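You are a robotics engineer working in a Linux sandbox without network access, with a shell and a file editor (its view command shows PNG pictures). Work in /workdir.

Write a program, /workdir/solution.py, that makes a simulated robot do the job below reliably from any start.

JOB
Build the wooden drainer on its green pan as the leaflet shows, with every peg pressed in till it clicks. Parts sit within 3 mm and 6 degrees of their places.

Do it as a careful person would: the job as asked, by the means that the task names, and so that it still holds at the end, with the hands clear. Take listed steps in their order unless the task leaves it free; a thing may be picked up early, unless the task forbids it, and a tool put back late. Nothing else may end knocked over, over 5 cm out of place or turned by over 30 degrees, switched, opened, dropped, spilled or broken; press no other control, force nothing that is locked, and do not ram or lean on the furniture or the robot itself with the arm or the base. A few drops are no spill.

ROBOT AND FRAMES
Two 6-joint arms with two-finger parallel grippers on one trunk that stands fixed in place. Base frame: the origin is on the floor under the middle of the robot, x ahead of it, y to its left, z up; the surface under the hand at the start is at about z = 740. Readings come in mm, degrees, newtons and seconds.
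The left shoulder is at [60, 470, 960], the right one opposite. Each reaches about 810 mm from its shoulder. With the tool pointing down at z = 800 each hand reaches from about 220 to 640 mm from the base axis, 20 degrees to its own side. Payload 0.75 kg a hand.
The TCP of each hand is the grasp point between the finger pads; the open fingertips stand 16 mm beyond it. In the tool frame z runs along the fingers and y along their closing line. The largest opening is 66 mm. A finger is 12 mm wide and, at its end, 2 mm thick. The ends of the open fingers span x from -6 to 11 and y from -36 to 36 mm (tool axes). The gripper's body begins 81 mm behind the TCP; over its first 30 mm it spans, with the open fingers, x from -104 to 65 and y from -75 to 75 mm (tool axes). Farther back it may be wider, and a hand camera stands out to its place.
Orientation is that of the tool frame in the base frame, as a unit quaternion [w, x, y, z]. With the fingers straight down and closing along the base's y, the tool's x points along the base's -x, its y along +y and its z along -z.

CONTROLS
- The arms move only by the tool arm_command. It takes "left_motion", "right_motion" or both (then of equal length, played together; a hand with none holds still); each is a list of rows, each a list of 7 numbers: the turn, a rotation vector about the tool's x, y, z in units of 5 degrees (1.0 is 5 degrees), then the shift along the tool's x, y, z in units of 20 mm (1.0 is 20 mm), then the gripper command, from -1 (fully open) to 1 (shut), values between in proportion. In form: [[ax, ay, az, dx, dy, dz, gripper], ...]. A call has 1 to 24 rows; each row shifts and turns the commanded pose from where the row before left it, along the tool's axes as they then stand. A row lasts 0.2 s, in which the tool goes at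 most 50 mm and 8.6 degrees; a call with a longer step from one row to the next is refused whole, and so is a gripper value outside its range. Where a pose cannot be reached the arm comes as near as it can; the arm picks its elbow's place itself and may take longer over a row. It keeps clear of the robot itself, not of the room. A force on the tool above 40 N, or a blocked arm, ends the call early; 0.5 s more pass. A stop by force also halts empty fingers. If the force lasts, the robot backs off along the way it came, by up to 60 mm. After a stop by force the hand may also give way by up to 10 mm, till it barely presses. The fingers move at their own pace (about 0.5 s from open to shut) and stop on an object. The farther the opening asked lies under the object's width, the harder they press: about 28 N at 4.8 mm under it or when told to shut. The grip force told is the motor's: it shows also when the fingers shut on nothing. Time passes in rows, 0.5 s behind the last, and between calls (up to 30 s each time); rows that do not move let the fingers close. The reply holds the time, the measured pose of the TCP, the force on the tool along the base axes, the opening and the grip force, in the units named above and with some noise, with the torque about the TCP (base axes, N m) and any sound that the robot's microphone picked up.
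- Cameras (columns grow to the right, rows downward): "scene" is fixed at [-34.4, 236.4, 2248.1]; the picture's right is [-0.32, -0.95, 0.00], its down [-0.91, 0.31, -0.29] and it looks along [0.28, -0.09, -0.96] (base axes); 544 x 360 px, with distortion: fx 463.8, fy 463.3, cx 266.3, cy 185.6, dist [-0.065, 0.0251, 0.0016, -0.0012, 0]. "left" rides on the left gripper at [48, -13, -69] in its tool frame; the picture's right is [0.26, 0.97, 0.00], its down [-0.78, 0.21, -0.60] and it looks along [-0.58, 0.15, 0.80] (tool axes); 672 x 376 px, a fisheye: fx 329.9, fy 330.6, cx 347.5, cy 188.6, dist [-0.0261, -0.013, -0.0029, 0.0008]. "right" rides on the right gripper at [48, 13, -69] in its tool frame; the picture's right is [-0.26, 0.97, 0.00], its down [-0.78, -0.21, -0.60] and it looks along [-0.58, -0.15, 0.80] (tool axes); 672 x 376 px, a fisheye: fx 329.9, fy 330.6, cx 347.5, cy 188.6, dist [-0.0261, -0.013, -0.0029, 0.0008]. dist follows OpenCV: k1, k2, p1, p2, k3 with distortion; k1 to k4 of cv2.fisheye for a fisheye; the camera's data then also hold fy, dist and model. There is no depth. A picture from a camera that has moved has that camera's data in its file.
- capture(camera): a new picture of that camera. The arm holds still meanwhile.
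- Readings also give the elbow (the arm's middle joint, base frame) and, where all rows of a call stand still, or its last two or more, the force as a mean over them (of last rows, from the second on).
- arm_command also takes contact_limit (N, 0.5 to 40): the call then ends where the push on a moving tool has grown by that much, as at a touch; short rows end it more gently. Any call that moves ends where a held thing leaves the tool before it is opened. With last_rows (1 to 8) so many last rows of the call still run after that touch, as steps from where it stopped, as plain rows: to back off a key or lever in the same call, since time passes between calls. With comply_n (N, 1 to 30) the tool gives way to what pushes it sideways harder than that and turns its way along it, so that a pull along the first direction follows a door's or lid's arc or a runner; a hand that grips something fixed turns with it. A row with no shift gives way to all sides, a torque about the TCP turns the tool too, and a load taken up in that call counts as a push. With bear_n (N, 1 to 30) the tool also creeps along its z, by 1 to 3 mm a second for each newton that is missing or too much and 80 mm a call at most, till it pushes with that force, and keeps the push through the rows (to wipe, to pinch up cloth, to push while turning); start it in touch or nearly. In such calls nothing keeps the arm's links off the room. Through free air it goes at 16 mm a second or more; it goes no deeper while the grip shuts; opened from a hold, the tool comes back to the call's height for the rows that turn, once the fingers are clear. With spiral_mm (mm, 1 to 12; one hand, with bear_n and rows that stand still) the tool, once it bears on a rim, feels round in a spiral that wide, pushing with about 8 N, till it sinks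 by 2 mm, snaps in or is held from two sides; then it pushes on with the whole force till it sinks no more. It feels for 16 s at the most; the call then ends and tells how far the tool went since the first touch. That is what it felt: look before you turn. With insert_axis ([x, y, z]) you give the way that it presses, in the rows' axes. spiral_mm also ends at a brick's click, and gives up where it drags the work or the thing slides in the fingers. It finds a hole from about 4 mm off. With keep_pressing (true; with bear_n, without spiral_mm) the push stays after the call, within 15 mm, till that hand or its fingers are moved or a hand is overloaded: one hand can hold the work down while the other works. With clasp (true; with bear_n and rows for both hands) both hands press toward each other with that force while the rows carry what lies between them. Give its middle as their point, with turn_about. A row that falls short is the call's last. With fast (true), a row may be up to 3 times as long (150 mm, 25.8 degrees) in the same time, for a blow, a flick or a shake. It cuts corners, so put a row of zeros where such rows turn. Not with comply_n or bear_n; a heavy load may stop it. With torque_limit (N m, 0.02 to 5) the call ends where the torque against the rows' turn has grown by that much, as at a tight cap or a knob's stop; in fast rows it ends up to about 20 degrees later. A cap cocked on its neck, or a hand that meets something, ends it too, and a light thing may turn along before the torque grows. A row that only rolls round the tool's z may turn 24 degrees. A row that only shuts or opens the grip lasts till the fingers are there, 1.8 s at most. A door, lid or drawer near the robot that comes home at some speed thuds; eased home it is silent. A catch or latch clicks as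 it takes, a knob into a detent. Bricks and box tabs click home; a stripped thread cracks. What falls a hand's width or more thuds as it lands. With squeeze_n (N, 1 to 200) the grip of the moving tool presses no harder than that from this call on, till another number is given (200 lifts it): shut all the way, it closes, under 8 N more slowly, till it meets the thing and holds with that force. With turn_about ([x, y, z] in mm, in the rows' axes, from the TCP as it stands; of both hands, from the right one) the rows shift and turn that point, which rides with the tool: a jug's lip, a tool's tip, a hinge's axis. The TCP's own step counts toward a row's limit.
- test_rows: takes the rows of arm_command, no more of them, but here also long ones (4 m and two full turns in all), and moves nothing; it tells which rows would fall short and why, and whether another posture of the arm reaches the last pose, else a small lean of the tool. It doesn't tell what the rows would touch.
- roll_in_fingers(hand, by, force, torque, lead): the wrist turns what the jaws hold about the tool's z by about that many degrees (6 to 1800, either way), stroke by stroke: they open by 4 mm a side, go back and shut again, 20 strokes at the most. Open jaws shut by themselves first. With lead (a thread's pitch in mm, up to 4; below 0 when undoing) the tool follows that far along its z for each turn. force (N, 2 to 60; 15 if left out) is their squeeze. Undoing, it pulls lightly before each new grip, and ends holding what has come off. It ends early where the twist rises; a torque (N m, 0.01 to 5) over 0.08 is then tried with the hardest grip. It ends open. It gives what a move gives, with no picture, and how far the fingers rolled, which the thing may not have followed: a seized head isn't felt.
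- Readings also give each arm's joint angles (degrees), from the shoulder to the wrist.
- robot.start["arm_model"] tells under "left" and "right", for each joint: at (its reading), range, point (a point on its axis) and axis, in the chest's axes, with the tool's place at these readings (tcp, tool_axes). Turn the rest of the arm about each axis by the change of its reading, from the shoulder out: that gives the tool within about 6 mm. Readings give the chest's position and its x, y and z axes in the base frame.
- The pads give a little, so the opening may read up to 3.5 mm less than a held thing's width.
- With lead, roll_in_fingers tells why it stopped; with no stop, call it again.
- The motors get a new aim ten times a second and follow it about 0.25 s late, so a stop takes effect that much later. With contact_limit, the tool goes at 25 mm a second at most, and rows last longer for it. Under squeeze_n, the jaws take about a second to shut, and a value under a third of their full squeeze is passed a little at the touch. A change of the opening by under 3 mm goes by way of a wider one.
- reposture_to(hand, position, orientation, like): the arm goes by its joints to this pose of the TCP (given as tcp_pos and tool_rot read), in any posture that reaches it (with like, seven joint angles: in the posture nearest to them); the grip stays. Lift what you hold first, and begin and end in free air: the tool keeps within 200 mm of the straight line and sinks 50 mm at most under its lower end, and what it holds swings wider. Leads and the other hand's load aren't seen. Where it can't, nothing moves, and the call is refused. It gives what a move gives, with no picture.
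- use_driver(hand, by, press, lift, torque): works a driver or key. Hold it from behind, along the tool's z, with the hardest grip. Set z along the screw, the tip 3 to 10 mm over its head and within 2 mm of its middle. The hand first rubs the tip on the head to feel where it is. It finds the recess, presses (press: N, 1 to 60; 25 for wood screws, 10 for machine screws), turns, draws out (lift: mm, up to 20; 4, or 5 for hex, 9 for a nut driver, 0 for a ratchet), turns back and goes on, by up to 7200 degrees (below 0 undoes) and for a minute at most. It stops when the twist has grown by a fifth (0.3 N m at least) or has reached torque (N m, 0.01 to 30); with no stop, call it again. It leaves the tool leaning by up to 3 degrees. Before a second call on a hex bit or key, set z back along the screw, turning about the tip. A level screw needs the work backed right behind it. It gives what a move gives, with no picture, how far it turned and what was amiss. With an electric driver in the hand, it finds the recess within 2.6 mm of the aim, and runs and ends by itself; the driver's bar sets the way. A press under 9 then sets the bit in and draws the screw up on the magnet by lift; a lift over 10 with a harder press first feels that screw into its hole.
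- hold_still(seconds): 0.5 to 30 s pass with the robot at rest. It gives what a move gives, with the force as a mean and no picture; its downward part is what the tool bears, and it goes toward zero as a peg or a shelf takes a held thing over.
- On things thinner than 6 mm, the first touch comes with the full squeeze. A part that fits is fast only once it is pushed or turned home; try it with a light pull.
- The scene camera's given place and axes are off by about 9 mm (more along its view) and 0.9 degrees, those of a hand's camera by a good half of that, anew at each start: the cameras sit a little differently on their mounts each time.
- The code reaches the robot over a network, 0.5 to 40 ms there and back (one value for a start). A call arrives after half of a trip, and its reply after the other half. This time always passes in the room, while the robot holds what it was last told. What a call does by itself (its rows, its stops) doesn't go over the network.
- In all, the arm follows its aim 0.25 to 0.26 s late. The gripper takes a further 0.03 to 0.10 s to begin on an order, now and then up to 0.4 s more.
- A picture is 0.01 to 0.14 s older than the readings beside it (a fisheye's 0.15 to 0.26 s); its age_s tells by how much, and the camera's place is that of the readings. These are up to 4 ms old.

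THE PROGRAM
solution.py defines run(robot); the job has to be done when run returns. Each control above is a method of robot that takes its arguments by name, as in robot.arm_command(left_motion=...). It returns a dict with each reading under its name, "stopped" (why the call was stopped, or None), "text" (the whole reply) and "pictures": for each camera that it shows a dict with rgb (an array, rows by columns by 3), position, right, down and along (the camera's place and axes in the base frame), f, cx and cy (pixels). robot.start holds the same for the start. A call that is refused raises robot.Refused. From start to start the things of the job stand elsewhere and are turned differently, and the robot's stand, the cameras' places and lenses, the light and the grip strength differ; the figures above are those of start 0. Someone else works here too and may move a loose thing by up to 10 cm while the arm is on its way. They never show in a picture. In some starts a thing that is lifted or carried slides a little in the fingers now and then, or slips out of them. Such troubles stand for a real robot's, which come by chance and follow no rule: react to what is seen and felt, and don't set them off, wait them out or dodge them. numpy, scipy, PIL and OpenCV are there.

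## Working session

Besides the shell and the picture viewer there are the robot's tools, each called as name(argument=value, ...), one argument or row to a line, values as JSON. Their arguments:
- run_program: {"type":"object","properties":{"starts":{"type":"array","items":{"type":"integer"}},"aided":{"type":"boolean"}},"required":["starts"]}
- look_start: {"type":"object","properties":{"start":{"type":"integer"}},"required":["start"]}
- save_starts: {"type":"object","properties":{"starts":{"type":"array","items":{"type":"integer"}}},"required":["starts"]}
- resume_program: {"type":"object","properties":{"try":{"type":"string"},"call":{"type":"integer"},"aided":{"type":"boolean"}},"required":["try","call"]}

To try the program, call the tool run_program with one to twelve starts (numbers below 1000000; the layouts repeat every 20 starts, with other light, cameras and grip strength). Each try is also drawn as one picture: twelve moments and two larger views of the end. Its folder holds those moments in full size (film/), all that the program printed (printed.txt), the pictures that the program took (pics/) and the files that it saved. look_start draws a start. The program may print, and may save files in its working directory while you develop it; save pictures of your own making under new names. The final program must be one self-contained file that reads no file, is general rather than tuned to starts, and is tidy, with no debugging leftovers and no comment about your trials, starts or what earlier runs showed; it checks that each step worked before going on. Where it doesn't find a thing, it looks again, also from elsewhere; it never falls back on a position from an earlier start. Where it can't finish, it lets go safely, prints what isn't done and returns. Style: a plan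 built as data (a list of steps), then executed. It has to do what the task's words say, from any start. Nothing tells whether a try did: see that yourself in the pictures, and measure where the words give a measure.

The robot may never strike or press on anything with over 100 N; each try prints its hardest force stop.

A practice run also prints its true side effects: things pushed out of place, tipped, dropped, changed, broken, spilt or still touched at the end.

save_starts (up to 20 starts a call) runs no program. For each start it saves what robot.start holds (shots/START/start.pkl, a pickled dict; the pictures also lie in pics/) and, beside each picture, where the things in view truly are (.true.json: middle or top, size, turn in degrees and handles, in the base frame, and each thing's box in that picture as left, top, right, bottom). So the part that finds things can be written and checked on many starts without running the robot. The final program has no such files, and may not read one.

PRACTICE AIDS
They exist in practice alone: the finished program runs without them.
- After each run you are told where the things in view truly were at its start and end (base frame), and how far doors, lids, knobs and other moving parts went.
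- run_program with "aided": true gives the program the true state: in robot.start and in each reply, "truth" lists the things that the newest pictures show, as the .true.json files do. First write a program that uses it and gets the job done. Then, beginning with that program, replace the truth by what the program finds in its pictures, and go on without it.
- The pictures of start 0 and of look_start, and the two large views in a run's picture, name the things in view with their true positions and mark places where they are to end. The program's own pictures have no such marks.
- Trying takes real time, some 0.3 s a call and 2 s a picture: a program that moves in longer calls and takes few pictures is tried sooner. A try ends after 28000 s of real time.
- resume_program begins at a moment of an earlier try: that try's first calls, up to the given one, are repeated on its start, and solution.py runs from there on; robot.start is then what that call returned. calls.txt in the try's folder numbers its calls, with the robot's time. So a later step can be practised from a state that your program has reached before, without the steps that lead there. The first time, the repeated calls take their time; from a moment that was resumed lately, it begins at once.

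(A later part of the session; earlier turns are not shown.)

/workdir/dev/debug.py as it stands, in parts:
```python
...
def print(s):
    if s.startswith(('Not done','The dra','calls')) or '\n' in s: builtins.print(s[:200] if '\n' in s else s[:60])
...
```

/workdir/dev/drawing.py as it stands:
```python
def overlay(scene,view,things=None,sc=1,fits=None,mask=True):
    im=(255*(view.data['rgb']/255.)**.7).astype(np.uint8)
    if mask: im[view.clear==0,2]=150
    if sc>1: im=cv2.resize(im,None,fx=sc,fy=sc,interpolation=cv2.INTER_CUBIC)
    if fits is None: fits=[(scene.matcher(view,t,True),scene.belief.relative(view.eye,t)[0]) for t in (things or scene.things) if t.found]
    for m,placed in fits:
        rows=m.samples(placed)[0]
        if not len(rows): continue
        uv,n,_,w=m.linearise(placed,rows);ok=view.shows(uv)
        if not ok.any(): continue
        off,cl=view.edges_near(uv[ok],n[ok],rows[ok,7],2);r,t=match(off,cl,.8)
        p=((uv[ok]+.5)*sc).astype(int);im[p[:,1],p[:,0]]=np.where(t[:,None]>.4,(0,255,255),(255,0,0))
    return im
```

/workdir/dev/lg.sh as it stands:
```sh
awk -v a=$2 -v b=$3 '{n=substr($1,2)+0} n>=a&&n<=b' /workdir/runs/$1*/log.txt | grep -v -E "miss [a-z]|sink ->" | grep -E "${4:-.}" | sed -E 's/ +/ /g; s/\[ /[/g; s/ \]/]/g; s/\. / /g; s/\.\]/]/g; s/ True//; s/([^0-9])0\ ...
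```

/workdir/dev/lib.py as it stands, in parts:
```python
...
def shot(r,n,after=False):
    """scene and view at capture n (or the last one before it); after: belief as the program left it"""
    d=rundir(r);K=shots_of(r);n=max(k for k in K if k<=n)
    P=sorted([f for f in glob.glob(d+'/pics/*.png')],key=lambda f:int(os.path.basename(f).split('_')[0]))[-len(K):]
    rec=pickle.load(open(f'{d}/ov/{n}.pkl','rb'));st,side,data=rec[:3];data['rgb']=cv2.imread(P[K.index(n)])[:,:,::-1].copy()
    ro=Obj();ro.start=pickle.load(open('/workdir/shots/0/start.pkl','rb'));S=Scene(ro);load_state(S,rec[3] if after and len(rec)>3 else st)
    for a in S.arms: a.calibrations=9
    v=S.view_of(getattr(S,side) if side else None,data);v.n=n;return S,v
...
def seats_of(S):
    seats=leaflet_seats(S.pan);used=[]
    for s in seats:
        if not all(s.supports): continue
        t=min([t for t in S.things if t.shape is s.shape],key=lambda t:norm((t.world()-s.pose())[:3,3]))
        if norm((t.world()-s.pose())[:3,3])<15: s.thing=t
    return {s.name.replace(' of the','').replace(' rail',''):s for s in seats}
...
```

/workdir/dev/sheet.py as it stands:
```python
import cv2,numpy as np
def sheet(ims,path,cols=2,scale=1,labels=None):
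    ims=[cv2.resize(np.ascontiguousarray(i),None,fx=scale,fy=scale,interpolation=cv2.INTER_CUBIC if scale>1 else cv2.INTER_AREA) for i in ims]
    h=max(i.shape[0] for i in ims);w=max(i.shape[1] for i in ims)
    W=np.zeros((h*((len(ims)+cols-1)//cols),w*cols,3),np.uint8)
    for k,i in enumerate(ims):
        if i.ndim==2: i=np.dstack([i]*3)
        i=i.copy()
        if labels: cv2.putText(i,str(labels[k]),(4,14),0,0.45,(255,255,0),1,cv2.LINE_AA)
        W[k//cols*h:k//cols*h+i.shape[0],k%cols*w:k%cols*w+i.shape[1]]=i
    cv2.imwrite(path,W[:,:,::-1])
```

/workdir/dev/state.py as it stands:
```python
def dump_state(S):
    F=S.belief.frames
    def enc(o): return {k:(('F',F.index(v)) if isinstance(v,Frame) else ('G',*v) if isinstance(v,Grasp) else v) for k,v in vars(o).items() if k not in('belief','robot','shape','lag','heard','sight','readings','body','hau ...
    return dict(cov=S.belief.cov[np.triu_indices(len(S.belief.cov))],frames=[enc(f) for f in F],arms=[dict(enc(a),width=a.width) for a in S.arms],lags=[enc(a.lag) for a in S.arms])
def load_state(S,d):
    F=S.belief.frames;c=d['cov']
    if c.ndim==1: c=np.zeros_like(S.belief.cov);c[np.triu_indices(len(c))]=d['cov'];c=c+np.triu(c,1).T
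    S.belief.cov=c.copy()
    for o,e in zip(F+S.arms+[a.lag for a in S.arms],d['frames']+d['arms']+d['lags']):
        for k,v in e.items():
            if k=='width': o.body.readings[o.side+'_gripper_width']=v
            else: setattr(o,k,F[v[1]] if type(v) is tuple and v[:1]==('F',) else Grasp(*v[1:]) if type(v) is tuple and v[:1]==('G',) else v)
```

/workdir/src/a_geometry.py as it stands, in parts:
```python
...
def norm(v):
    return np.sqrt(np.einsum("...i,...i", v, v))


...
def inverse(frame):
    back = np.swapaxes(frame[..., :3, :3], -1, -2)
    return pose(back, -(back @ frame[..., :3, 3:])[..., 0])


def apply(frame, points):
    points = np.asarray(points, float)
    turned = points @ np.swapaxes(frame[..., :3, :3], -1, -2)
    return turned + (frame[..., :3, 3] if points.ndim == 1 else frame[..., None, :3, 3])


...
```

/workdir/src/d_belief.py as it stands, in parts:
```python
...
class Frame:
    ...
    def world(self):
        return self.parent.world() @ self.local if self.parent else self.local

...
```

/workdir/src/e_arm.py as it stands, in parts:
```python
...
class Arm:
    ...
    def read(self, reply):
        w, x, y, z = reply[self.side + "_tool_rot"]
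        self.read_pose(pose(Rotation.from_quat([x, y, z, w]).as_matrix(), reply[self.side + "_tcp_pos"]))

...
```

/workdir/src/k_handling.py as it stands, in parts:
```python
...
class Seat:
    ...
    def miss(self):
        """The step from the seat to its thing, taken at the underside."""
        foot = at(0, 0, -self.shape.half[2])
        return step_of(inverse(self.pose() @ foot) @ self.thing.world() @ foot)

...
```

```bash
cd /workdir && cat src/e_arm.py
```

```text
# ---------------------------------------------------------------- arms

OPEN, SHUT = 66.0, 0.0
PINCH, FINGERTIP = np.array([(4.0, 0.0, 10.0), (4.0, 0.0, 16.0)])
PLAY = np.array([0.15, 0.15, 0.15, 0.5, 0.5, 0.5])
FRICTION = np.array([0.14, 1.1, 0.42, 0.15, 0.2, 0.25])
JITTER = np.array([0.05, 0.1, 0.1, 0.15, 0.15, 0.1])
NO_FORCE = np.zeros(3)
STIFFNESS = np.array([43.0, 265.0, 227.0, 78.0, 37.0, 10.4]) * 1000


class Body:
    """The robot's controls, with the newest readings and whether a click was heard."""

    def __init__(self, robot):
        self.robot, self.readings, self.heard_click = robot, dict(robot.start), False

    def call(self, control, **arguments):
        reply = getattr(self.robot, control)(**arguments)
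        self.readings.update(reply)
        self.heard_click |= any(sound in reply["text"] for sound in ("snap", "click"))
        return reply


class Lag:
    """Learns how far each joint rests from its command: an offset, and a band of friction around it."""

    def __init__(self, commanded):
        self.offset, self.band = np.zeros(6), FRICTION.copy()
        self.cov = np.diag(np.r_[np.zeros(6), 0.1 + 0.3 * FRICTION, 0.3 * FRICTION] ** 2)
        self.lose_command(commanded, (0.8, 0.8, 0.3, 4, 4, 7))

    def lose_command(self, commanded, sigma):
        self.cov[:6] = self.cov[:, :6] = 0
        self.cov[:6, :6] = spread(sigma, commanded)

    @staticmethod
    def load(joints):
        return np.r_[1, 0.2 + norm(chain(joints)[2][:2, 3]) / 550, 1, 1, 1, 1]

    def lead(self, joints, sense):
        return (sense * self.band - self.offset) * self.load(joints)

    def learn(self, joints, aim, sense, run):
        """Takes in where a free move ended; returns the correction of the commanded pose."""
        moved, load = run > 0.1, np.diag(self.load(joints))
        surprise = (joints - aim + self.lead(joints, sense))[moved]
        if abs(surprise).max(initial=0) > 3:
            self.lose_command(chain(aim)[-1], (5, 5, 5, 30, 30, 30))
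        drift = np.r_[np.zeros(6), 0.3 + FRICTION, 0.5 * FRICTION]
        self.cov += np.diag(drift ** 2) * (0.05 ** 2 + 0.04 ** 2 * min(norm(run), 50))
        by_command = np.linalg.pinv(joint_slopes(aim)) @ adjoint(inverse(chain(aim)[-1]))
        slope = np.c_[by_command, load, -sense * load][moved]
        gain = self.cov @ slope.T @ np.linalg.inv(slope @ self.cov @ slope.T + np.diag(JITTER[moved] ** 2))
        step = gain @ surprise
        self.cov -= gain @ slope @ self.cov
        self.offset += step[6:12]
        self.band = np.clip(self.band + step[12:], 0.3 * FRICTION, 2 * FRICTION)
        return stepped(step[:6])


class Arm:
    """One arm: turns joint paths into rows and leads each joint by what its friction holds back."""

    def __init__(self, body, belief, side):
        self.body, self.side = body, side
        self.base = Frame(belief, None, pose(position=SHOULDERS[side]), (0.5, 0.5, 0.5, 8, 8, 8))
        self.links = Linkage(belief, self.base, (0.8, 0.8, 1.0, 2.5, 3.0, 3.0))
        self.tool = Frame(belief, self.links, pose(), PLAY)
        self.read(body.readings)
        self.commanded, self.aim, self.force = chain(self.joints)[-1], self.joints, NO_FORCE
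        self.mount = inverse(shifted(self.commanded, SHOULDERS[side])) @ camera_pose(body.robot.start["pictures"][side])
        self.eye = Frame(belief, self.tool, self.mount, (0.4, 0.4, 0.4, 4, 4, 8))
        self.lag = Lag(self.commanded)
        self.opening, self.load, self.grasp, self.gripped = OPEN, None, None, 0.0
        self.sight, self.calibrations = None, 0

    @property
    def joints(self):
        return self.links.joints

    @property
    def width(self):
        return self.body.readings[self.side + "_gripper_width"]

    def slipped(self):
        return self.load is not None and self.width < min(0.6 * self.gripped, self.gripped - 0.8)

    def check_load(self):
        if self.slipped():
            raise Trouble(f"the {self.load.name} has slipped out of the {self.side} hand")

    def read(self, reply):
        w, x, y, z = reply[self.side + "_tool_rot"]
        self.read_pose(pose(Rotation.from_quat([x, y, z, w]).as_matrix(), reply[self.side + "_tcp_pos"]))

    def read_pose(self, tool):
        joints = joints_for(shifted(tool, -np.array(SHOULDERS[self.side])))
        keep = np.exp(-0.02 - norm(joints - self.joints) / 30)
        self.links.joints = joints
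        self.links.correct(0.0)
        self.links.doubt(np.full(6, 0.03 * np.sqrt(1 - keep)))
        self.tool.local = stepped(keep * step_of(self.tool.local))
        self.tool.doubt(PLAY * np.sqrt(1 - keep ** 2), keep)

    def solve(self, tool):
        """The joint readings at which the tool truly has this pose."""
        return joints_for(inverse(self.base.local) @ tool @ inverse(self.tool.local)) - self.links.offsets

    def frames(self, joints):
        upper, fore, wrist, tool = (self.base.local @ link for link in chain(joints + self.links.offsets))
        return upper, fore, wrist, tool @ self.tool.local

    def line_to(self, target):
        start = self.tool.world()
        step = step_of(inverse(start) @ target)
        return self.solve(start @ stepped(np.linspace(0, 1, 2 + int(norm(step) / 8))[:, None] * step))

    def follow(self, path, pace=1.0, force=None):
        """Runs along a joint path. With a force (N, base axes) the tool is in touch and ends pushing so.

        Without one, a stop is a trouble, and the arm first goes a little way back.
        """
        free = force is None
        if free and joint_room(path[-1]) < min(-6, joint_room(self.joints) - 1):
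            raise Trouble(f"the {self.side} arm does not reach that far")
        rows, expected, sense, run = [], self.joints, np.zeros(6), np.zeros(6)
        waypoints = paced(path, pace)
        forces = np.linspace(*((NO_FORCE, NO_FORCE) if free else (self.force, force)), len(waypoints) + 1)[1:]
        for joints, self.force in zip(waypoints, forces):
            change = np.where(abs(joints - expected) > 0.03, joints - expected, 0.0)
            run = np.where(change * sense < 0, 0, run) + abs(change)
            sense = np.where(change, np.sign(change), sense)
            expected = expected + change
            self.aim = np.where(sense, expected + self.lag.lead(expected, sense), self.aim)
            rows += self.rows_to(self.aim + self.sag(joints))
        stop = self.send(rows + self.rows_to(self.aim + self.sag(path[-1])))
        if stop and free:
            reached = norm(path - self.joints).argmin()
            self.follow(np.vstack([self.joints, path[reached::-1][:5]]), 0.3, NO_FORCE)
            raise Trouble(f"the {self.side} arm was {stop}")
        if free:
            self.commanded = self.lag.learn(self.joints, self.aim, sense, run) @ self.commanded
            self.aim = joints_for(self.commanded)

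    def shift(self, offset, pace=0.3):
        self.follow(self.line_to(shifted(self.tool.world(), offset)), pace)

    def sag(self, joints):
        """How far the joints give way under the force with which the tool is to push."""
        torques = (self.force @ chain(joints)[-1][:3, :3]) @ joint_slopes(joints)[3:] / RAD
        return np.degrees(torques / STIFFNESS)

    def rest(self, opening=None):
        """Stops pushing on anything, and then sets the fingers."""
        self.aim, self.force = self.joints + self.lag.lead(self.joints, 0), NO_FORCE
        rows = self.rows_to(self.aim) + self.rows_to(self.aim)
        if opening is not None:
            self.opening = opening
            rows += self.rows_to(self.aim)
        self.send(rows)

    def grip(self, opening):
        self.opening = opening
        self.send(self.rows_to(self.aim) + self.rows_to(self.aim))

    def rows_to(self, joints):
        step = step_of(inverse(self.commanded) @ chain(joints)[-1])
        count = 1 + int(max(norm(step[:3]) / 8.4, norm(step[3:]) / 49))
        poses = self.commanded @ stepped(np.linspace(0, 1, count + 1)[:, None] * step)
        self.commanded = poses[-1]
        rows = step_of(inverse(poses[:-1]) @ poses[1:]) / (5, 5, 5, 20, 20, 20)
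        return [row + [1 - 2 * self.opening / OPEN] for row in rows.round(7).tolist()]

    def send(self, rows):
        """Plays the rows; gives the reason if they ended early."""
        stop = None
        while rows and not stop:
            reply, rows = self.body.call("arm_command", **{self.side + "_motion": rows[:24]}), rows[24:]
            self.read(reply)
            stop = reply["stopped"] or ("out of reach" if "out of reach" in reply["text"] else None)
        if stop:
            self.commanded, self.aim, self.force = chain(self.joints)[-1], self.joints, NO_FORCE
            self.lag.lose_command(self.commanded, (0.5, 0.5, 0.5, 4, 4, 4))
        self.check_load()
        return stop


def paced(path, pace):
    """Waypoints along a joint path, one for each row; slower at its ends and where the arm is stretched."""
    path = np.asarray(path)
    tools = chain(path)[-1]
    steps = step_of(inverse(tools[:-1]) @ tools[1:])
    effort = np.max([norm(steps[:, :3]) / 7, norm(steps[:, 3:]) / 40, abs(np.diff(path, axis=0)).max(1) / 10], 0)
    slowness = np.maximum(1 / pace, np.interp(path[1:, 2], (35, 60), (3.5, 1)))
    along = np.r_[0, np.cumsum(effort * slowness + 1e-9)]
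    count = int(along[-1] + min(4, 2 * np.sqrt(along[-1]))) + 1
    speed = np.minimum(np.minimum(np.arange(count), np.arange(count)[::-1]) + 1, 4)
    marks = np.cumsum(speed) / speed.sum() * along[-1]
    return np.array([np.interp(marks, along, column) for column in path.T]).T


def joint_line(*corners):
    legs = [np.linspace(a, b, 2 + int((abs(b - a) / (1.5, 1.5, 2, 4, 4, 6)).max())) for a, b in zip(corners, corners[1:])]
    return np.vstack(legs)
```

```bash
cd /workdir && export OMP_NUM_THREADS=1 OPENBLAS_NUM_THREADS=1 && cat > /tmp/a.py <<'E'
exec(open('/workdir/dev/lib.py').read())
for n in (135,185,270,312,346,382,425,460,495,590,690,795,850,980,1090,1195):
    S,v=shot('023_start86',n,True);z=seats_of(S)
    b=[z['bearer 1'].thing,z['bearer 2'].thing]
    P=inverse(S.pan.world())
    d=[norm(apply(b[0].world(),(x,0,7))-apply(b[1].world(),(x,0,7))) for x in(-62,0,62)]
    print(v.n,np.round(d,1),z['bearer 1'].miss().round(1),z['bearer 2'].miss().round(1),S.pan.world()[:3,3].round(1))
E
python /tmp/a.py; sh dev/lg.sh 023_start86 826 882 'mov|miss|say|wig|sink' | head -50
```

```text
134 [191.6 191.8 191.9] [ 0.6  0.2 -0.1 -0.7  0.6  0.2] [-0.3 -0.5 -0.2  1.6 -1.4  5.6] [426.6  68.9 747. ]
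185 [190.4 190.5 190.7] [ 0.8  0.1  0.1 -0.1  1.   0.1] [-0.3  0.  -0.  -0.   0.1 -0. ] [426.6  67.2 747. ]
269 [188.9 189.5 190.2] [ 0.4 -0.2  0.4 -2.   0.3 -0.2] [-0.2 -0.4 -0.2 -2.1  0.5 -0.2] [429.4  66.4 747.1]
311 [189.6 190.  190.4] [ 0.4 -0.2  0.1 -1.5  0.6 -0.3] [-0.3 -0.3 -0.3 -1.6  0.4 -0. ] [429.4  66.8 746.9]
346 [190.  190.8 191.6] [ 0.3 -0.1 -0.  -1.7  1.6 -0.2] [-0.3 -0.3 -0.7  1.   0.6 -0. ] [430.7  66.8 746.9]
382 [190.4 190.6 190.9] [ 0.4 -0.1 -0.3 -0.9  1.4 -0.2] [-0.3 -0.3 -0.5  3.1  0.6  0. ] [431.8  66.6 746.7]
424 [190.7 191.  191.4] [ 0.4 -0.1  0.3 -1.5  2.1 -0.2] [-0.3 -0.3 -0.   5.7  0.9 -0.1] [431.8  67.1 746.9]
460 [190.8 190.7 190.6] [ 0.4 -0.1  0.6 -1.4  1.6 -0.2] [-0.3 -0.3  0.7  9.4  0.9 -0.1] [431.9  67.7 746.9]
494 [191.3 190.1 188.8] [ 0.4 -0.  -0.1 -1.8  0.8 -0.4] [-0.3 -0.3  1.1 14.3  1.2 -0.1] [431.4  67.7 746.9]
[826] mov r [401 -6 871] err [-3.1 1.1 -1.6] .5deg q [47 34 83 31 40 -111]
[828] miss -> [.21 -2.05 -.94 1.47 -.64 27.24]
[829] mov l [385 136 808] err [-1 .6 .2] .5deg
[831] miss -> [.39 -.05 -.33 .09 -1.47 30.58]
[832] mov l [386 135 801] err [-0 -.4 -.6] .1deg
[834] miss -> [-.04 -.02 -.35 .91 -.7 23.8]
[835] mov l [387 136 800] err [.6 -.1 .8] .4deg
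[837] miss -> [-.13 -.33 .24 .65 .45 23.02]
[838] mov l [387 137 799] err [.1 .8 -.1] .3deg
[840] miss -> [-.01 -.08 .31 -.1 -.15 21.33]
[840] sink right,left front rail 12.0 t=995
[841] mov l [387 136 791] err [.7 -.3 2.9] .4deg F [-0 -0 -0] [-1.6, 1.9, 9.4]
[843] miss -> [.16 -2.37 .09 1.19 .45 14.1]
[843] wiggle left front rail 13.0 2.0 t=997
[844] mov l [387 136 790] err [.7 .8 -.1] .1deg F [-0 -0 -1.5] [-9.0, 7.6, 5.5]
[846] miss -> [-.01 -2.16 -.02 .19 .3 13.71]
[846] wiggle left front rail 12.2 3.5 t=1002
[847] mov l [387 136 790] err [.2 .5 .6] .3deg F [-0 -0 -1.5] [-11.3, 11.9, 4.7]
[849] miss -> [.9 -2.25 -.38 .31 -.1 13.72]
[850] miss -> [.87 -2.41 -.41 -.2 .18 13.97]
[851] mov l [386 136 801] err [-1.1 -.1 -2] .3deg
[854] mov r [455 33 888] err [.5 -1 -1.7] .2deg q [40 52 51 46 63 157]
[856] miss -> [1.09 -2.85 -.3 3.31 1.05 29.57]
[857] mov l [386 135 808] err [-.8 .1 .1] .2deg
[859] miss -> [-.04 -.09 .28 .58 -1 30.39]
[860] mov l [387 134 802] err [.2 -1 -0] .3deg
[862] miss -> [-.06 -.28 -.04 1.56 -.23 24.76]
[863] mov l [387 135 798] err [.2 .6 -1.3] .4deg
[865] miss -> [-.09 .09 .32 .28 -.01 20.44]
[866] mov l [387 135 800] err [.2 0 1.2] .4deg
[868] miss -> [-.06 -.13 .28 .83 -.22 22.62]
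[869] mov l [387 136 799] err [.7 .9 .5] .1deg
[871] miss -> [.08 -.01 .02 -.15 .4 21.23]
[871] sink right,left front rail 12.0 t=1030
[872] mov l [388 135 791] err [1.1 0 3.1] .3deg F [-0 -0 -0] [3.4, -.8, 10.0]
[874] miss -> [.01 -2.36 .06 1.17 .79 14.3]
[874] wiggle left front rail 13.2 2.0 t=1032
[875] mov l [387 135 791] err [.6 .3 .3] .2deg F [-0 -0 -1.5] [-8.0, 7.6, 4.6]
[877] miss -> [-.11 -2.38 -.25 .82 .16 14.41]
[877] wiggle left front rail 13.3 3.5 t=1037
[878] mov l [387 135 791] err [.3 .4 .2] .1deg F [-0 -0 -1.5] [-10.9, 11.4, 3.8]
[880] miss -> [.01 -2.35 -.33 .91 -.16 14.38]
[881] miss -> [.08 -2.41 -.3 .17 .31 14.63]
[882] mov l [386 135 802] err [-.7 .2 -.8] .5degTraceback (most recent call last):
  File "/tmp/a.py", line 6, in <module>
    d=[norm(apply(b[0].world(),(x,0,7))-apply(b[1].world(),(x,0,7))) for x in(-62,0,62)]
                                              ^^^^^^^^^^
AttributeError: 'NoneType' object has no attribute 'world'
```

```bash
cd /workdir && cat src/g_scene.py
```

```text
# ---------------------------------------------------------------- the scene

HAND_BOXES = [((-27, -76, -122), (27, 76, -78)), ((-27, -55, -78), (27, 55, -60)), ((27, -27, -98), (66, 27, -60)),
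              ((-106, -24, -142), (-27, 24, -92)), ((-28, -32, -230), (28, 32, -122))]
FINGER_EDGE = [(-19.06, 4.95, -34), (-10, 2.42, -9), (-1.1, -0.12, 15), (8.9, 0.29, 16), (16.87, 20.54, -26.5)]
FLAT = np.array([0.05, 0.05, 8, 50, 50, 0.2])
ANYHOW = np.array([8.0, 8, 8, 50, 50, 8])
SNUG = np.array([0.5, 0.5, 0.5, 0.4, 0.4, 0.4])
SHOVED = np.array([2.0, 2.0, 3.0, 5.0, 5.0, 3.0])
TRUSTED, CERTAIN, CLEAR = 0.45, 0.6, 0.75


def box(frame, low, high):
    return frame @ at(*np.add(low, high) / 2), abs(np.subtract(high, low)) / 2


def arm_boxes(links):
    upper, fore, _, tool = links
    return [box(upper, (-30, -35, 0), (70, 35, 330)), box(fore, (-30, -45, -30), (330, 45, 30))] + [
        box(tool, *corners) for corners in HAND_BOXES]


def hand_and_arm(arm, joints=None):
    links = arm.frames(arm.joints if joints is None else joints)
    return arm_boxes(links) + finger_boxes(links[-1], arm.width if joints is None else OPEN)


def finger_shape(side):
    shape = Shape("finger", (0, 0, 0))
    shape.path(np.array(FINGER_EDGE) * (1, side, 1), 1, -side, spacing=1.0)
    return shape


TABLE_BOX = box(at(0, 0, TABLE), (0, -1000, -100), (1200, 1000, 0))
TRUNK_BOXES = [box(pose(), (-300, -300, 0), (60, 300, 1600)), box(pose(), (0, -300, 0), (110, 300, 970))]
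FINGERS = {side: finger_shape(side) for side in (-1, 1)}


class Thing(Frame):
    """A part of the kit. Its haunts are pairs of parent and pose into which it may drop."""

    def __init__(self, belief, shape):
        super().__init__(belief, None, pose(), np.zeros(6))
        self.shape, self.name, self.found = shape, shape.name, False
        self.haunts, self.maybe_reversed, self.seated, self.seen = [], False, False, None


class Scene:
    """What the robot knows of its arms and of the things, kept up to date from pictures."""

    def __init__(self, robot):
        self.body, self.belief, self.things = Body(robot), Belief(), []
        self.left, self.right = self.arms = [Arm(self.body, self.belief, side) for side in SHOULDERS]
        self.overhead = Frame(self.belief, None, camera_pose(robot.start["pictures"]["scene"]), (0.7, 0.7, 0.7, 7, 7, 14))
        self.room, self.table = [TABLE_BOX, *TRUNK_BOXES], np.array([(220, -600), (800, 400)])
        self.pan, self.stand, self.pot = map(self.add, (PAN, STAND, POT))
        self.bars = [self.add(shape) for shape in (GLASS_RAIL, PLATE_RAIL, PLATE_RAIL, BEARER, BEARER)]
        for shape, local in ON_STAND:
            self.add(shape).put(self.stand, local, SNUG)
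        for arm in self.arms:
            arm.sight = View(arm.eye, robot.start["pictures"][arm.side])
            self.calibrate(arm, arm.sight)
            self.cover_fingers(arm.sight, arm)

    def add(self, shape):
        self.things.append(Thing(self.belief, shape))
        return self.things[-1]

    def other(self, arm):
        return self.left if arm is self.right else self.right

    def holder(self, thing):
        return next((arm for arm in self.arms if arm.load is thing), None)

    def furnish(self):
        """From the stand and the pan follow the table's corners, the leaflet behind the pan and the wall on the left."""
        (x, y), middle = self.stand.local[:2, 3], self.pan.local[1, 3]
        self.table = np.array([(x - 135, y - 340), (x + 330, y + 1030)])
        self.room = [TABLE_BOX, *TRUNK_BOXES, box(pose(ry(30), (x + 230, middle, TABLE)), (0, -260, 0), (150, 260, 305)),
                     box(at(x, y + 1037, TABLE), (-800, 0, 0), (800, 300, 1000))]

    def on_table(self, point):
        return clearance(np.array([(*point[:2], TABLE + 80)]), 0, self.room) > 15

    def lose(self, thing):
        for each in self.things:
            each.found &= not each.rides_on(thing)

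    def capture(self, arm=None):
        name = arm.side if arm else "scene"
        return self.view_of(arm, self.body.call("capture", camera=name)["pictures"][name])

    def view_of(self, arm, data):
        """The picture as a view that knows what the robot's own parts hide."""
        view = View(arm.eye if arm else self.overhead, data)
        if arm:
            arm.read_pose(camera_pose(data) @ inverse(arm.mount))
            if not arm.load and arm.calibrations < 6:
                self.calibrate(arm, view)
            self.cover_fingers(view, arm)
        for each in self.arms:
            for frame, half in hand_and_arm(each) if each is not arm else ():
                placed = inverse(view.eye.world()) @ frame
                if arm:
                    view.blockers.append((block(half), placed))
                else:
                    view.cover(apply(placed, lattice(-half, half, 1000)), 2)
        return view

    @staticmethod
    def cover_fingers(view, arm):
        for side, hull in itertools.product((-1, 1), FINGER_HULLS):
            view.cover(apply(inverse(arm.eye.local), (hull + EY * arm.width / 2) * (1, side, 1)), 4)

    def calibrate(self, arm, view):
        """Places the hand's camera by the outline of the fingers."""
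        fingers = [(shape, at(0, side * arm.width / 2, 0)) for side, shape in FINGERS.items()]
        placed, _, cov = self.belief.relative(view.eye, arm.tool)
        fit = Matcher(view, fingers).fit(placed, cov + np.diag(SNUG ** 2))
        if fit and fit.score > 0.5:
            self.fuse(view, arm.tool, fit)
            arm.calibrations += 1

    def fuse(self, view, frame, fit):
        distrust = 1 + (max(0, CERTAIN + 0.05 - fit.score) / 0.07) ** 2
        self.belief.fuse(view.eye, frame, fit.placed, fit.info, fit.pull, distrust * fit.floor)

    def matcher(self, view, thing, alone=False):
        """Matches the thing, and unless alone all that rides on it; the other things may hide it."""
        group = [each for each in self.things if each is thing or (not alone and each.rides_on(thing))]
        to_thing, to_camera = inverse(thing.world()), inverse(view.eye.world())
        return Matcher(view, [(each.shape, to_thing @ each.world()) for each in group],
                       [(each.shape, to_camera @ each.world()) for each in self.things if each.found and each not in group]
                       + view.blockers)

    def measure(self, views, thing, alone):
        """Fits the thing where it is expected in each view, and takes in the good fits; gives the scores that count."""
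        scores = []
        for view in views:
            placed, _, cov = self.belief.relative(view.eye, thing)
            fit = self.matcher(view, thing, alone).fit(placed, 1.5 * cov + np.diag((SNUG / 2) ** 2))
            if fit and fit.seen > 12 and (fit.score > TRUSTED or fit.share > 0.3):
                scores.append((fit.score, np.sqrt(min(fit.seen, 100))))
                if fit.score > TRUSTED:
                    self.fuse(view, thing, fit)
        return np.reshape(scores, (-1, 2)).T

    def track(self, views, thing, alone=False, slack=None):
        """Follows the thing in the views. True if it is there, False if not, None if that cannot be seen.

        With slack, it may have moved by about that step or be mistaken by one of its repeats.
        That is believed only where the views, taken together, then fit clearly better.
        """
        before = self.belief.state()
        scores, weights = self.measure(views, thing, alone)
        if not len(scores):
            return None
        merit, best = np.average(scores, 0, weights), scores.max()
        if slack is not None and merit < (CLEAR if thing.shape in ENTRY else CERTAIN):
            to_beat, enough, kept = max(merit + 0.09, (merit + CLEAR) / 2), 0.84 * weights.sum(), self.belief.state()
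            for repeat, first in itertools.product((0, *thing.shape.repeats[:2 * int(merit < CERTAIN + 0.05)]), range(len(views))):
                self.belief.restore(before)
                thing.relabel(at(repeat, 0, 0))
                thing.doubt(slack)
                scores, weights = self.measure(views[first:] + views[:first], thing, alone)
                if weights.sum() > enough and np.average(scores, 0, weights) > to_beat + 0.03 * bool(repeat):
                    to_beat, best, kept = np.average(scores, 0, weights), scores.max(), self.belief.state()
            self.belief.restore(kept)
        return bool(best > TRUSTED)

    def sightings(self, view, things, low, high):
        """Pairs of thing and fit for what of their kinds lies between low and high, the clearest first."""
        camera, seen = view.eye.world(), []
        taken = [(thing.shape, inverse(camera) @ thing.world()) for thing in self.things if thing.found]

        def vacant(shape, placed):
            return self.on_table(camera[:3] @ placed[:, 3]) and not any(overlap(shape, placed, *body) for body in taken)

        for thing in {thing.shape: thing for thing in things}.values():
            matcher, shape = self.matcher(view, thing), thing.shape
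            for rest, yaws, odds in rests(shape):
                cov = spread((2.5, 2.5, 1.5, 3, 3, 6), pose(rest[:3, :3].T))
                guesses = inverse(camera) @ np.array(proposals(view, matcher.bodies, rest, yaws, low, high))
                for guess in itertools.islice((guess for guess in guesses if vacant(shape, guess)), 4 if view.fisheye else 10):
                    fit = matcher.fit(guess, cov)
                    if fit and fit.score > TRUSTED and fit.share > 0.3 and abs(camera[2] @ fit.placed[:, 3] - rest[2, 3]) < 22:
                        seen.append((thing, fit._replace(score=fit.score * odds * matcher.tint_match(fit.placed))))
        for thing, fit in sorted(seen, key=lambda pair: (TRUSTED - pair[1].score) * pair[1].seen):
            if fit.score > TRUSTED and vacant(thing.shape, fit.placed):
                taken.append((thing.shape, fit.placed))
                yield thing, fit

    def in_haunt(self, view, thing):
        matcher = self.matcher(view, thing)
        for parent, local in thing.haunts:
            fit = matcher.fit(inverse(view.eye.world()) @ parent.world() @ local, np.diag(SHOVED ** 2))
            if fit and fit.score > CERTAIN + 0.1 and fit.share > 0.5:
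                thing.put(parent, local, SHOVED)
                self.fuse(view, thing, fit)
                return True
        return False

    def detect(self, view, things, low, high):
        """Looks between low and high for those of the things that are not found."""
        for thing in things:
            thing.found = thing.found or self.in_haunt(view, thing)
        wanted = [thing for thing in things if not thing.found]
        for kind, fit in list(self.sightings(view, wanted, low, high)):
            thing = next((each for each in wanted if each.shape is kind.shape and not each.found), None)
            if thing and fit.score > CERTAIN and fit.share > (0.5 if thing is self.pan else 0.7):
                where = view.eye.world() @ fit.placed
                if thing.shape in (PAN, STAND):
                    height = rests(thing.shape)[0][0][2, 3]
                    thing.put(None, pose(rz(heading(where[:3, 0])), (*where[:2, 3], height)), FLAT)
                else:
                    thing.put(None, where, ANYHOW)
                    thing.maybe_reversed = thing.shape.round
                for each in self.things:
                    each.found |= each.rides_on(thing)
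                self.fuse(view, thing, fit)


def rests(shape):
    """The ways in which a thing may lie on the table, each with the turns to try and its odds."""
    if shape is PAN:
        return [(at(0, 0, TABLE + PAN.half[2]), np.arange(0, 360, 2), 1.0)]
    if shape is STAND:
        return [(at(0, 0, TABLE + MAT), np.arange(-14, 15, 2), 1.0)]
    if shape.round:
        ways = [(ry(90), 180, 1.0)]
    elif shape is DIVIDER:
        ways = [(rx(90), 360, 1.0)]
    elif shape is POT:
        ways = [(rx(0), 180, 1.15)]
    else:
        ways = [(rx(0), 180, 1.0), (rx(90), 360, 0.94), (rx(180), 180, 0.86)]
    return [(pose(way, (0, 0, TABLE + MAT / 2 + abs(way[2]) @ shape.half)), np.arange(0, period, 250 / shape.half.max()), odds)
            for way, period, odds in ways]


def box_distance(half, points):
    outside = abs(points) - half
    return norm(np.maximum(outside, 0)) + np.minimum(outside.max(-1), 0)


def overlap(shape, where, other_shape, other_where):
    """Whether two bodies, given in a camera's frame, claim much the same room."""
    for (a, a_pose), (b, b_pose) in itertools.permutations([(shape, where), (other_shape, other_where)]):
        points = apply(a_pose, lattice(5 - np.maximum(a.half, 5), np.maximum(a.half, 5) - 5, 12))
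        inside = [box_distance(b.half, apply(inverse(b_pose), points * scale)) < 1 for scale in (0.93, 0.965, 1, 1.035, 1.07)]
        if np.any(inside, 0).mean() > 0.2:
            return True
    return False
```

```bash
cd /workdir && sed -n 1,125p src/f_fit.py; sed -n '/^class View/,$p' src/c_view.py
```

```text
# ---------------------------------------------------------------- matching shapes with a picture

Fit = namedtuple("Fit", "placed info pull floor score seen share")


class Matcher:
    """Fits a rigid group of bodies to a view.

    Bodies are (shape, pose in the group's frame), blockers (shape, pose in the camera's
    frame), and "placed" is always the group's pose in the camera's frame.
    """

    def __init__(self, view, bodies, blockers=()):
        self.view, self.bodies, self.blockers = view, bodies, list(blockers)

    def samples(self, placed):
        """The edge samples that no body hides, and the weight that they have without the blockers."""
        rows = []
        for shape, local in self.bodies:
            edges = shape.edges(inverse(placed @ local)[:3, 3])
            rows.append(np.c_[apply(local, edges[:, :3]), edges[:, 3:6] @ local[:3, :3].T, edges[:, 6:]])
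        rows = self.unhidden(np.vstack(rows), placed, [(shape, placed @ local) for shape, local in self.bodies])
        ahead = unit(apply(placed, rows[:, :3]))[:, 2] > 0.4
        return self.unhidden(rows[ahead], placed, self.blockers), rows[:, 6].sum()

    @staticmethod
    def unhidden(rows, placed, blockers):
        for shape, where in blockers:
            back = inverse(where)
            rows = rows[~shape.hides(back[:3, 3], apply(back @ placed, rows[:, :3]))]
        return rows

    def linearise(self, placed, rows):
        """Pixels, edge normals, the pixels' slopes over a step of the group, and weights."""
        points = apply(placed, rows[:, :3])
        uv = self.view.project(points)
        by_shift = np.stack([self.view.project(points + 0.01 * axis) - uv for axis in placed[:3, :3].T], -1) / 0.01
        tangents = np.einsum("nij,nj->ni", by_shift, rows[:, 3:6])
        slopes = np.concatenate([-by_shift @ skew(rows[:, :3]) * RAD, by_shift], -1)
        return uv, unit(tangents[:, ::-1] * (1, -1)), slopes, rows[:, 6] * np.minimum(norm(tangents) / 4, 1)

    def fit(self, placed, cov):
        """The best fit within the covariance, or None where too little can be seen."""
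        rows = self.samples(placed)[0]
        uv, normals, slopes, weights = self.linearise(placed, rows)
        shown = self.view.shows(uv)
        if weights[shown].sum() < 6:
            return None
        vague = np.sqrt(np.einsum("nij,jk,nik->n", slopes[shown], cov, slopes[shown]).mean())
        starts = [np.zeros(6)]
        if vague > 2.5:
            near = weights * (abs(uv - (self.view.width / 2, self.view.height / 2))
                              < np.array([self.view.width, self.view.height]) / 2 + vague).all(1)
            starts = starts * int(vague < 8) + self.search(uv, normals, slopes, near, cov, vague)
        results = [self.refine(placed, cov, start) for start in starts]
        return max(results, key=lambda result: result[0])[1]

    def search(self, uv, normals, slopes, weights, cov, vague):
        """A few unlike steps that lay the edges on edges of the picture."""
        random = np.random.default_rng(0)
        bins = direction_bins(normals)
        odds = weights / np.sqrt(np.bincount(bins, weights, BINS) + 0.03 * weights.sum())[bins]
        chosen = np.searchsorted(np.cumsum(odds), (np.arange(200) + 0.5) / 200 * odds.sum())
        root = np.linalg.cholesky(cov)
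        moves = (slopes[chosen] @ root).reshape(-1, 6).T
        tries = random.normal(size=(int(np.clip(20 * vague ** 2, 600, 5000)), 6)) * 1.2
        for reach in [r for r in (8, 4) if r < vague] + [2, 2]:
            spots = uv[chosen] + (tries @ moves).reshape(len(tries), -1, 2)
            scores = self.view.edge_map(reach)[(bins[chosen],) + self.view.pixels(spots)].mean(1)
            best = tries[np.argsort(0.002 * norm(tries) ** 2 - scores)[:30]]
            scatter = np.linalg.cholesky(np.linalg.inv(moves @ moves.T / 200 / (0.4 * reach) ** 2 + 4 * np.eye(6)))
            tries = np.vstack([best, np.repeat(best, 30, 0) + random.normal(size=(900, 6)) @ scatter.T])
        kept = []
        for one in best:
            if all(abs((one - other) @ moves).max() > 5 for other in kept):
                kept.append(one)
        return [root @ one for one in kept[:2]]

    def refine(self, expected, cov, step):
        prior = np.linalg.inv(cov)
        for reach, blur, afresh in ((6, 2.5, True), (4, 1.3, False), (2, 0.8, True)):
            placed = expected @ stepped(step)
            if afresh:
                rows, whole = self.samples(placed)
                rows = rows[self.view.shows(self.view.project(apply(placed, rows[:, :3])))]
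                if len(rows) < 6:
                    return -np.inf, None
            uv, normals, slopes, weights = self.linearise(placed, rows)
            slopes = np.einsum("ni,nij->nj", normals, slopes)
            offsets, clear = self.view.edges_near(uv, normals, rows[:, 7], reach)
            change = np.zeros(6)
            for _ in range(6):
                miss, trust = match(offsets - (slopes @ change)[:, None], clear, blur)
                weighted = slopes.T * (trust * weights / (2 * blur) ** 2)
                info = weighted @ slopes
                pull = weighted @ miss + info @ (step + change)
                change = np.linalg.solve(info + prior, pull) - step
            step = step_of(stepped(step) @ stepped(change))
        placed, readable = expected @ stepped(step), np.where(self.view.glare[self.view.pixels(uv)], 0.3 + 0.7 * trust, 1)
        fit = Fit(placed, info, pull - info @ np.linalg.solve(info + prior, pull),
                  self.floor(placed, rows, uv, normals, trust * weights + 1e-9),
                  self.score(rows, weights * readable, trust), weights.sum(), rows[:, 6] @ np.sqrt(readable) / whole)
        return fit.score * min(1, fit.seen / 20) - 0.003 * step @ prior @ step, fit

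    @staticmethod
    def score(rows, weights, trust):
        """The share of edges borne out, with extra weight on those across the weakest axis."""
        across = weights[:, None] * (1 - unit(rows[:, 3:6]) ** 2)
        overall = trust @ weights / weights.sum()
        return np.sqrt(overall * ((trust @ across + 2 * overall) / (across.sum(0) + 2)).min())

    def tint_match(self, placed):
        """From 0.6 to 1, how well the colour of the first body suits it."""
        shape, local = self.bodies[0]
        uv = self.view.project(apply(placed @ local, shape.core()))
        uv = uv[self.view.shows(uv)]
        if shape.tint is None or not len(uv):
            return 1.0
        tint = np.median(np.log(self.view.colours(uv[None])[0].clip(0) + 3) @ [[1, 1], [0, -2], [-1, 1]], 0)
        return max(0.6, 1 - abs(tint - np.clip(tint, *shape.tint)) @ (1, 2))

    def floor(self, placed, rows, uv, normals, weights):
        """The error of a fit that more samples would not lessen."""
        middle = np.average(rows[:, :3], 0, weights)
        ray = middle - inverse(placed)[:3, 3]
class View:
    """One picture with its lens; eye is the frame of the camera that took it."""

    def __init__(self, eye, data):
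        self.eye, self.data = eye, data
        self.rgb = cv2.GaussianBlur(np.asarray(data["rgb"], np.float32), (0, 0), 0.7)
        self.height, self.width = self.rgb.shape[:2]
        self.clear = np.zeros((self.height, self.width), np.uint8)
        self.clear[3:-3, 3:-3] = 1
        self.fisheye = data.get("model") == "fisheye"
        if self.fisheye:
            v, u = np.mgrid[:self.height, :self.width]
            self.clear[np.hypot(u - data["cx"], v - data["cy"]) > data["f"]] = 0
        whiteness = cv2.erode(self.rgb.min(2), None)
        self.glare = whiteness > max(205, np.percentile(whiteness, 99) - 10)
        self.maps, self.blockers = {}, []

    def project(self, points):
        """Pixels of points given in the camera's frame."""
        x, y, z = points[..., 0], points[..., 1], points[..., 2]
        k = self.data["dist"]
        if self.fisheye:
            r = np.hypot(x, y) + 1e-9
            t = np.minimum(np.arctan2(r, z), 1.5)
            s = t * t
            scale = t * (1 + s * (k[0] + s * (k[1] + s * (k[2] + s * k[3])))) / r
            x, y = x * scale, y * scale
        else:
            x, y = x / z, y / z
            s = x * x + y * y
            scale = 1 + s * (k[0] + s * (k[1] + s * k[4]))
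            x, y = (x * scale + 2 * k[2] * x * y + k[3] * (s + 2 * x * x),
                    y * scale + 2 * k[3] * x * y + k[2] * (s + 2 * y * y))
        return np.stack([self.data["cx"] + self.data["f"] * x, self.data["cy"] + self.data["fy"] * y], -1)

    def pixels(self, uv):
        return (np.clip(uv[..., 1] + 0.5, 0, self.height - 1).astype(int),
                np.clip(uv[..., 0] + 0.5, 0, self.width - 1).astype(int))

    def shows(self, uv):
        return self.clear[self.pixels(uv)] > 0

    def colours(self, uv):
        uv = np.asarray(uv, np.float32)
        return cv2.remap(self.rgb, uv[..., 0], uv[..., 1], cv2.INTER_CUBIC, borderMode=cv2.BORDER_REPLICATE)

    def cover(self, corners, margin=4):
        """Marks the convex body with these corners (camera frame) as hiding what lies behind it."""
        share = np.linspace(0, 1, 5)[:, None, None, None]
        points = (corners[:, None] * share + corners[None] * (1 - share)).reshape(-1, 3)
        points = points[points[:, 2] > 0.15 * norm(points)]
        if len(points) > 2:
            hull = cv2.convexHull(np.round(self.project(points)).astype(np.int32))
            cv2.fillConvexPoly(self.clear, hull, 0)
            cv2.polylines(self.clear, [hull], True, 0, 2 * margin)

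    def edge_map(self, reach):
        """For each edge direction, how clear an edge lies within about reach pixels."""
        if 0 not in self.maps:
            gx, gy = (cv2.Scharr(self.rgb, -1, *d) / 32 for d in ((1, 0), (0, 1)))
            level = cv2.GaussianBlur(self.rgb.mean(2), (0, 0), 2)
            layers = []
            for a in np.arange(BINS) * np.pi / BINS:
                c, s = float(np.cos(a)), float(np.sin(a))
                along = np.zeros((7, 7), np.float32)
                for t in np.linspace(-2.5, 2.5, 11):
                    along[round(3 + t * c), round(3 - t * s)] += 1 / 11
                across = norm(cv2.filter2D(gx * c + gy * s, -1, along))
                layers.append(clarity(across - 0.7 * cv2.filter2D(norm(gy * c - gx * s), -1, along), level))
            self.maps[0] = np.array(layers) * self.clear
        if reach not in self.maps:
            disc = cv2.getStructuringElement(cv2.MORPH_ELLIPSE, (2 * reach - 1, 2 * reach - 1))
            layers = [cv2.GaussianBlur(cv2.dilate(m, disc), (0, 0), 0.6 * reach) for m in self.maps[0]]
            size = (8 * reach + 9,) * 2
            self.maps[reach] = np.array([m - 0.7 * cv2.blur(m, size) for m in layers]) * self.clear
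        return self.maps[reach]

    def edges_near(self, uv, normals, dark, reach, most=4):
        """Offsets along the normals of the clearest edges, and how clear they are."""
        steps = np.arange(-2 * reach - 2, 2 * reach + 3) / 2
        line = uv[:, None] + steps[None, :, None] * normals[:, None]
        aside = 1.5 * normals[:, None, ::-1] * (1, -1)
        one, middle, two = (self.colours(line + k * aside) for k in (-1, 0, 1))
        profile = (one + middle + two) / 3
        slope = profile[:, 2:] - profile[:, :-2]
        size = norm(slope)
        a, b, c = size[:, :-2], size[:, 1:-1], size[:, 2:]
        clear = clarity(b - 0.7 * norm(one - two)[:, 2:-2] / 3, profile[:, 2:-2].mean(2))
        clear *= (b > a) & (b >= c) & self.shows(line[:, 2:-2])
        clear *= slope[:, 1:-1].sum(2) * dark[:, None] <= 0
        clear *= np.minimum(1, 2 * b / (cv2.dilate(b, np.ones((1, 13), np.uint8)) + 1e-6)) ** 2
        offsets = steps[2:-2] + 0.25 * (a - c) / np.minimum(a - 2 * b + c, -1e-6)
        best = np.argsort(-clear, axis=1)[:, :most]
        clear = np.take_along_axis(clear, best, 1)
        return np.where(clear > 0, np.take_along_axis(offsets, best, 1), 0), clear


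def clarity(slope, level):
    ratio = np.maximum(slope, 0) / (2.0 + 0.035 * level)
    return ratio ** 2 / (1 + ratio ** 2)


def direction_bins(normals):
    return np.round(np.arctan2(normals[..., 1], normals[..., 0]) * BINS / np.pi).astype(int) % BINS


def match(offsets, clear, blur):
    """Weighs the candidate edges by their nearness: the mean offset and the trust in it."""
    odds = clear * np.exp(-0.5 * (offsets / blur) ** 2)
    total = odds.sum(1)
    return (odds * offsets).sum(1) / (total + 1e-9), total / (total + 0.15)
```

```bash
cd /workdir && cat src/d_belief.py
```

```text
# ---------------------------------------------------------------- kinematics
# Poses here are measured from the arm's shoulder.

SHOULDERS = {"left": (60.0, 470.0, 960.0), "right": (60.0, -470.0, 960.0)}
UPPER_ARM, FOREARM, HAND = np.array([59.6, 0.0, 300.0]), 300.0, 199.8
JOINT_LOW = np.array([-100.0, -60.0, 34.0, -168.0, 14.0, -168.0])
JOINT_HIGH = np.array([100.0, 64.0, 165.0, 168.0, 120.0, 168.0])


def chain(joints):
    """The frames of upper arm, forearm, wrist and tool."""
    waist, shoulder, elbow, roll, bend, spin = np.moveaxis(np.asarray(joints, float), -1, 0)
    upper = pose(rz(waist) @ ry(shoulder))
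    fore = upper @ pose(ry(elbow - 90) @ rx(roll), UPPER_ARM)
    wrist = fore @ pose(ry(bend) @ rx(spin), FOREARM * EX)
    return upper, fore, wrist, wrist @ pose(ry(90), HAND * EX)


def joints_for(tool):
    """The joint angles that reach a tool pose, or a stretched arm that points there."""
    wrist = tool[..., :3, 3] - HAND * tool[..., :3, 2]
    upper, span = norm(UPPER_ARM), norm(wrist)

    def corner(near, far):
        return np.degrees(np.arccos(np.clip((near ** 2 + span ** 2 - far ** 2) / (2 * near * span), -1, 1)))

    waist, lean = heading(wrist), angle_between(wrist, EZ)
    shoulder = lean - corner(upper, FOREARM) - angle_between(UPPER_ARM, EZ)
    pitch = lean + corner(FOREARM, upper)
    hand = ry(90 - pitch) @ rz(-waist) @ tool[..., :3, :3] @ ry(-90)
    wrist_angles = np.degrees([np.arctan2(hand[..., 1, 0], -hand[..., 2, 0]), np.arccos(np.clip(hand[..., 0, 0], -1, 1)),
                               np.arctan2(hand[..., 0, 1], hand[..., 0, 2])])
    return np.stack([waist, shoulder, pitch - shoulder, *wrist_angles], -1)


def joint_slopes(joints):
    """The tool's step, in its own axes, for one degree of each joint."""
    upper, fore, wrist, tool = chain(joints)
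    axes = np.array([EZ, upper[:3, 1], upper[:3, 1], fore[:3, 0], fore[:3, 1], wrist[:3, 0]])
    levers = tool[:3, 3] - np.array([link[:3, 3] for link in (upper, upper, fore, fore, wrist, wrist)])
    return np.c_[axes @ tool[:3, :3], np.cross(axes, levers) @ tool[:3, :3] * RAD].T


def joint_room(joints):
    return np.minimum(joints - JOINT_LOW, JOINT_HIGH - joints).min(-1)


# ---------------------------------------------------------------- belief

class Belief:
    """One Kalman filter over the errors of all frames: arms, cameras and things."""

    def __init__(self):
        self.frames, self.cov = [], np.zeros((0, 0))

    def add(self, frame):
        self.frames.append(frame)
        self.cov = np.pad(self.cov, (0, 6))
        return slice(len(self.cov) - 6, len(self.cov))

    def state(self):
        return self.cov.copy(), [dict(vars(frame)) for frame in self.frames]

    def restore(self, state):
        self.cov = state[0].copy()
        for frame, values in zip(self.frames, state[1]):
            vars(frame).update(values)

    def relative(self, viewer, frame):
        """The frame as seen from the viewer: its pose, its slope over all errors and its covariance."""
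        world = frame.world()
        slope = adjoint(inverse(world)) @ (frame.slope() - viewer.slope())
        return inverse(viewer.world()) @ world, slope, slope @ self.cov @ slope.T

    def fuse(self, viewer, frame, measured, info, pull, floor):
        """Takes in a measured relative pose, with its information, the pull left at it and its least error."""
        total = np.zeros(len(self.cov))
        for _ in range(4):
            expected, slope, cov = self.relative(viewer, frame)
            gain = self.cov @ slope.T @ np.linalg.inv(np.eye(6) + info @ (cov + floor))
            steps = gain @ (pull + info @ (step_of(inverse(expected) @ measured) + slope @ total)) - total
            total += steps
            for each in self.frames:
                each.correct(steps[each.index])
            if abs(steps).max() < 0.5:
                break
        self.cov -= gain @ info @ (slope @ self.cov)
        self.cov = (self.cov + self.cov.T) / 2


class Frame:
    """An uncertain pose that rides on its parent."""

    def __init__(self, belief, parent, local, sigma):
        self.belief, self.index = belief, belief.add(self)
        self.put(parent, local, sigma)

    def put(self, parent, local, sigma, pivot=np.eye(4)):
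        """Sets the frame anew; from now on its doubts are steps of the pivot, given in its own axes."""
        self.parent, self.local, self.pivot = parent, local, pivot
        self.doubt(sigma, keep=0.0)

    def doubt(self, sigma, keep=1.0):
        cov = self.belief.cov
        cov[self.index] *= keep
        cov[:, self.index] *= keep
        cov[self.index, self.index] += spread(sigma, self.pivot)

    def world(self):
        return self.parent.world() @ self.local if self.parent else self.local

    def slope(self):
        slope = self.parent.slope() if self.parent else np.zeros((6, len(self.belief.cov)))
        slope[:, self.index] = adjoint(self.world()) @ self.own_slope()
        return slope

    def own_slope(self):
        return np.eye(6)

    def correct(self, step):
        self.local = self.local @ stepped(step)

    def relabel(self, turned):
        """Names the axes of a symmetric thing another way."""
        self.local, self.pivot = self.local @ turned, inverse(turned) @ self.pivot
        cov, change = self.belief.cov, adjoint(inverse(turned))
        cov[self.index] = change @ cov[self.index]
        cov[:, self.index] = cov[:, self.index] @ change.T

    def rides_on(self, frame):
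        return self is frame or (self.parent is not None and self.parent.rides_on(frame))


class Linkage(Frame):
    """The tool as the joints place it; its errors are the offsets of their readings."""

    def __init__(self, belief, parent, sigma):
        super().__init__(belief, parent, pose(), sigma)
        self.joints, self.offsets = np.zeros(6), np.zeros(6)

    def own_slope(self):
        return joint_slopes(self.joints + self.offsets)

    def correct(self, step):
        self.offsets = self.offsets + step
        self.local = chain(self.joints + self.offsets)[-1]
```

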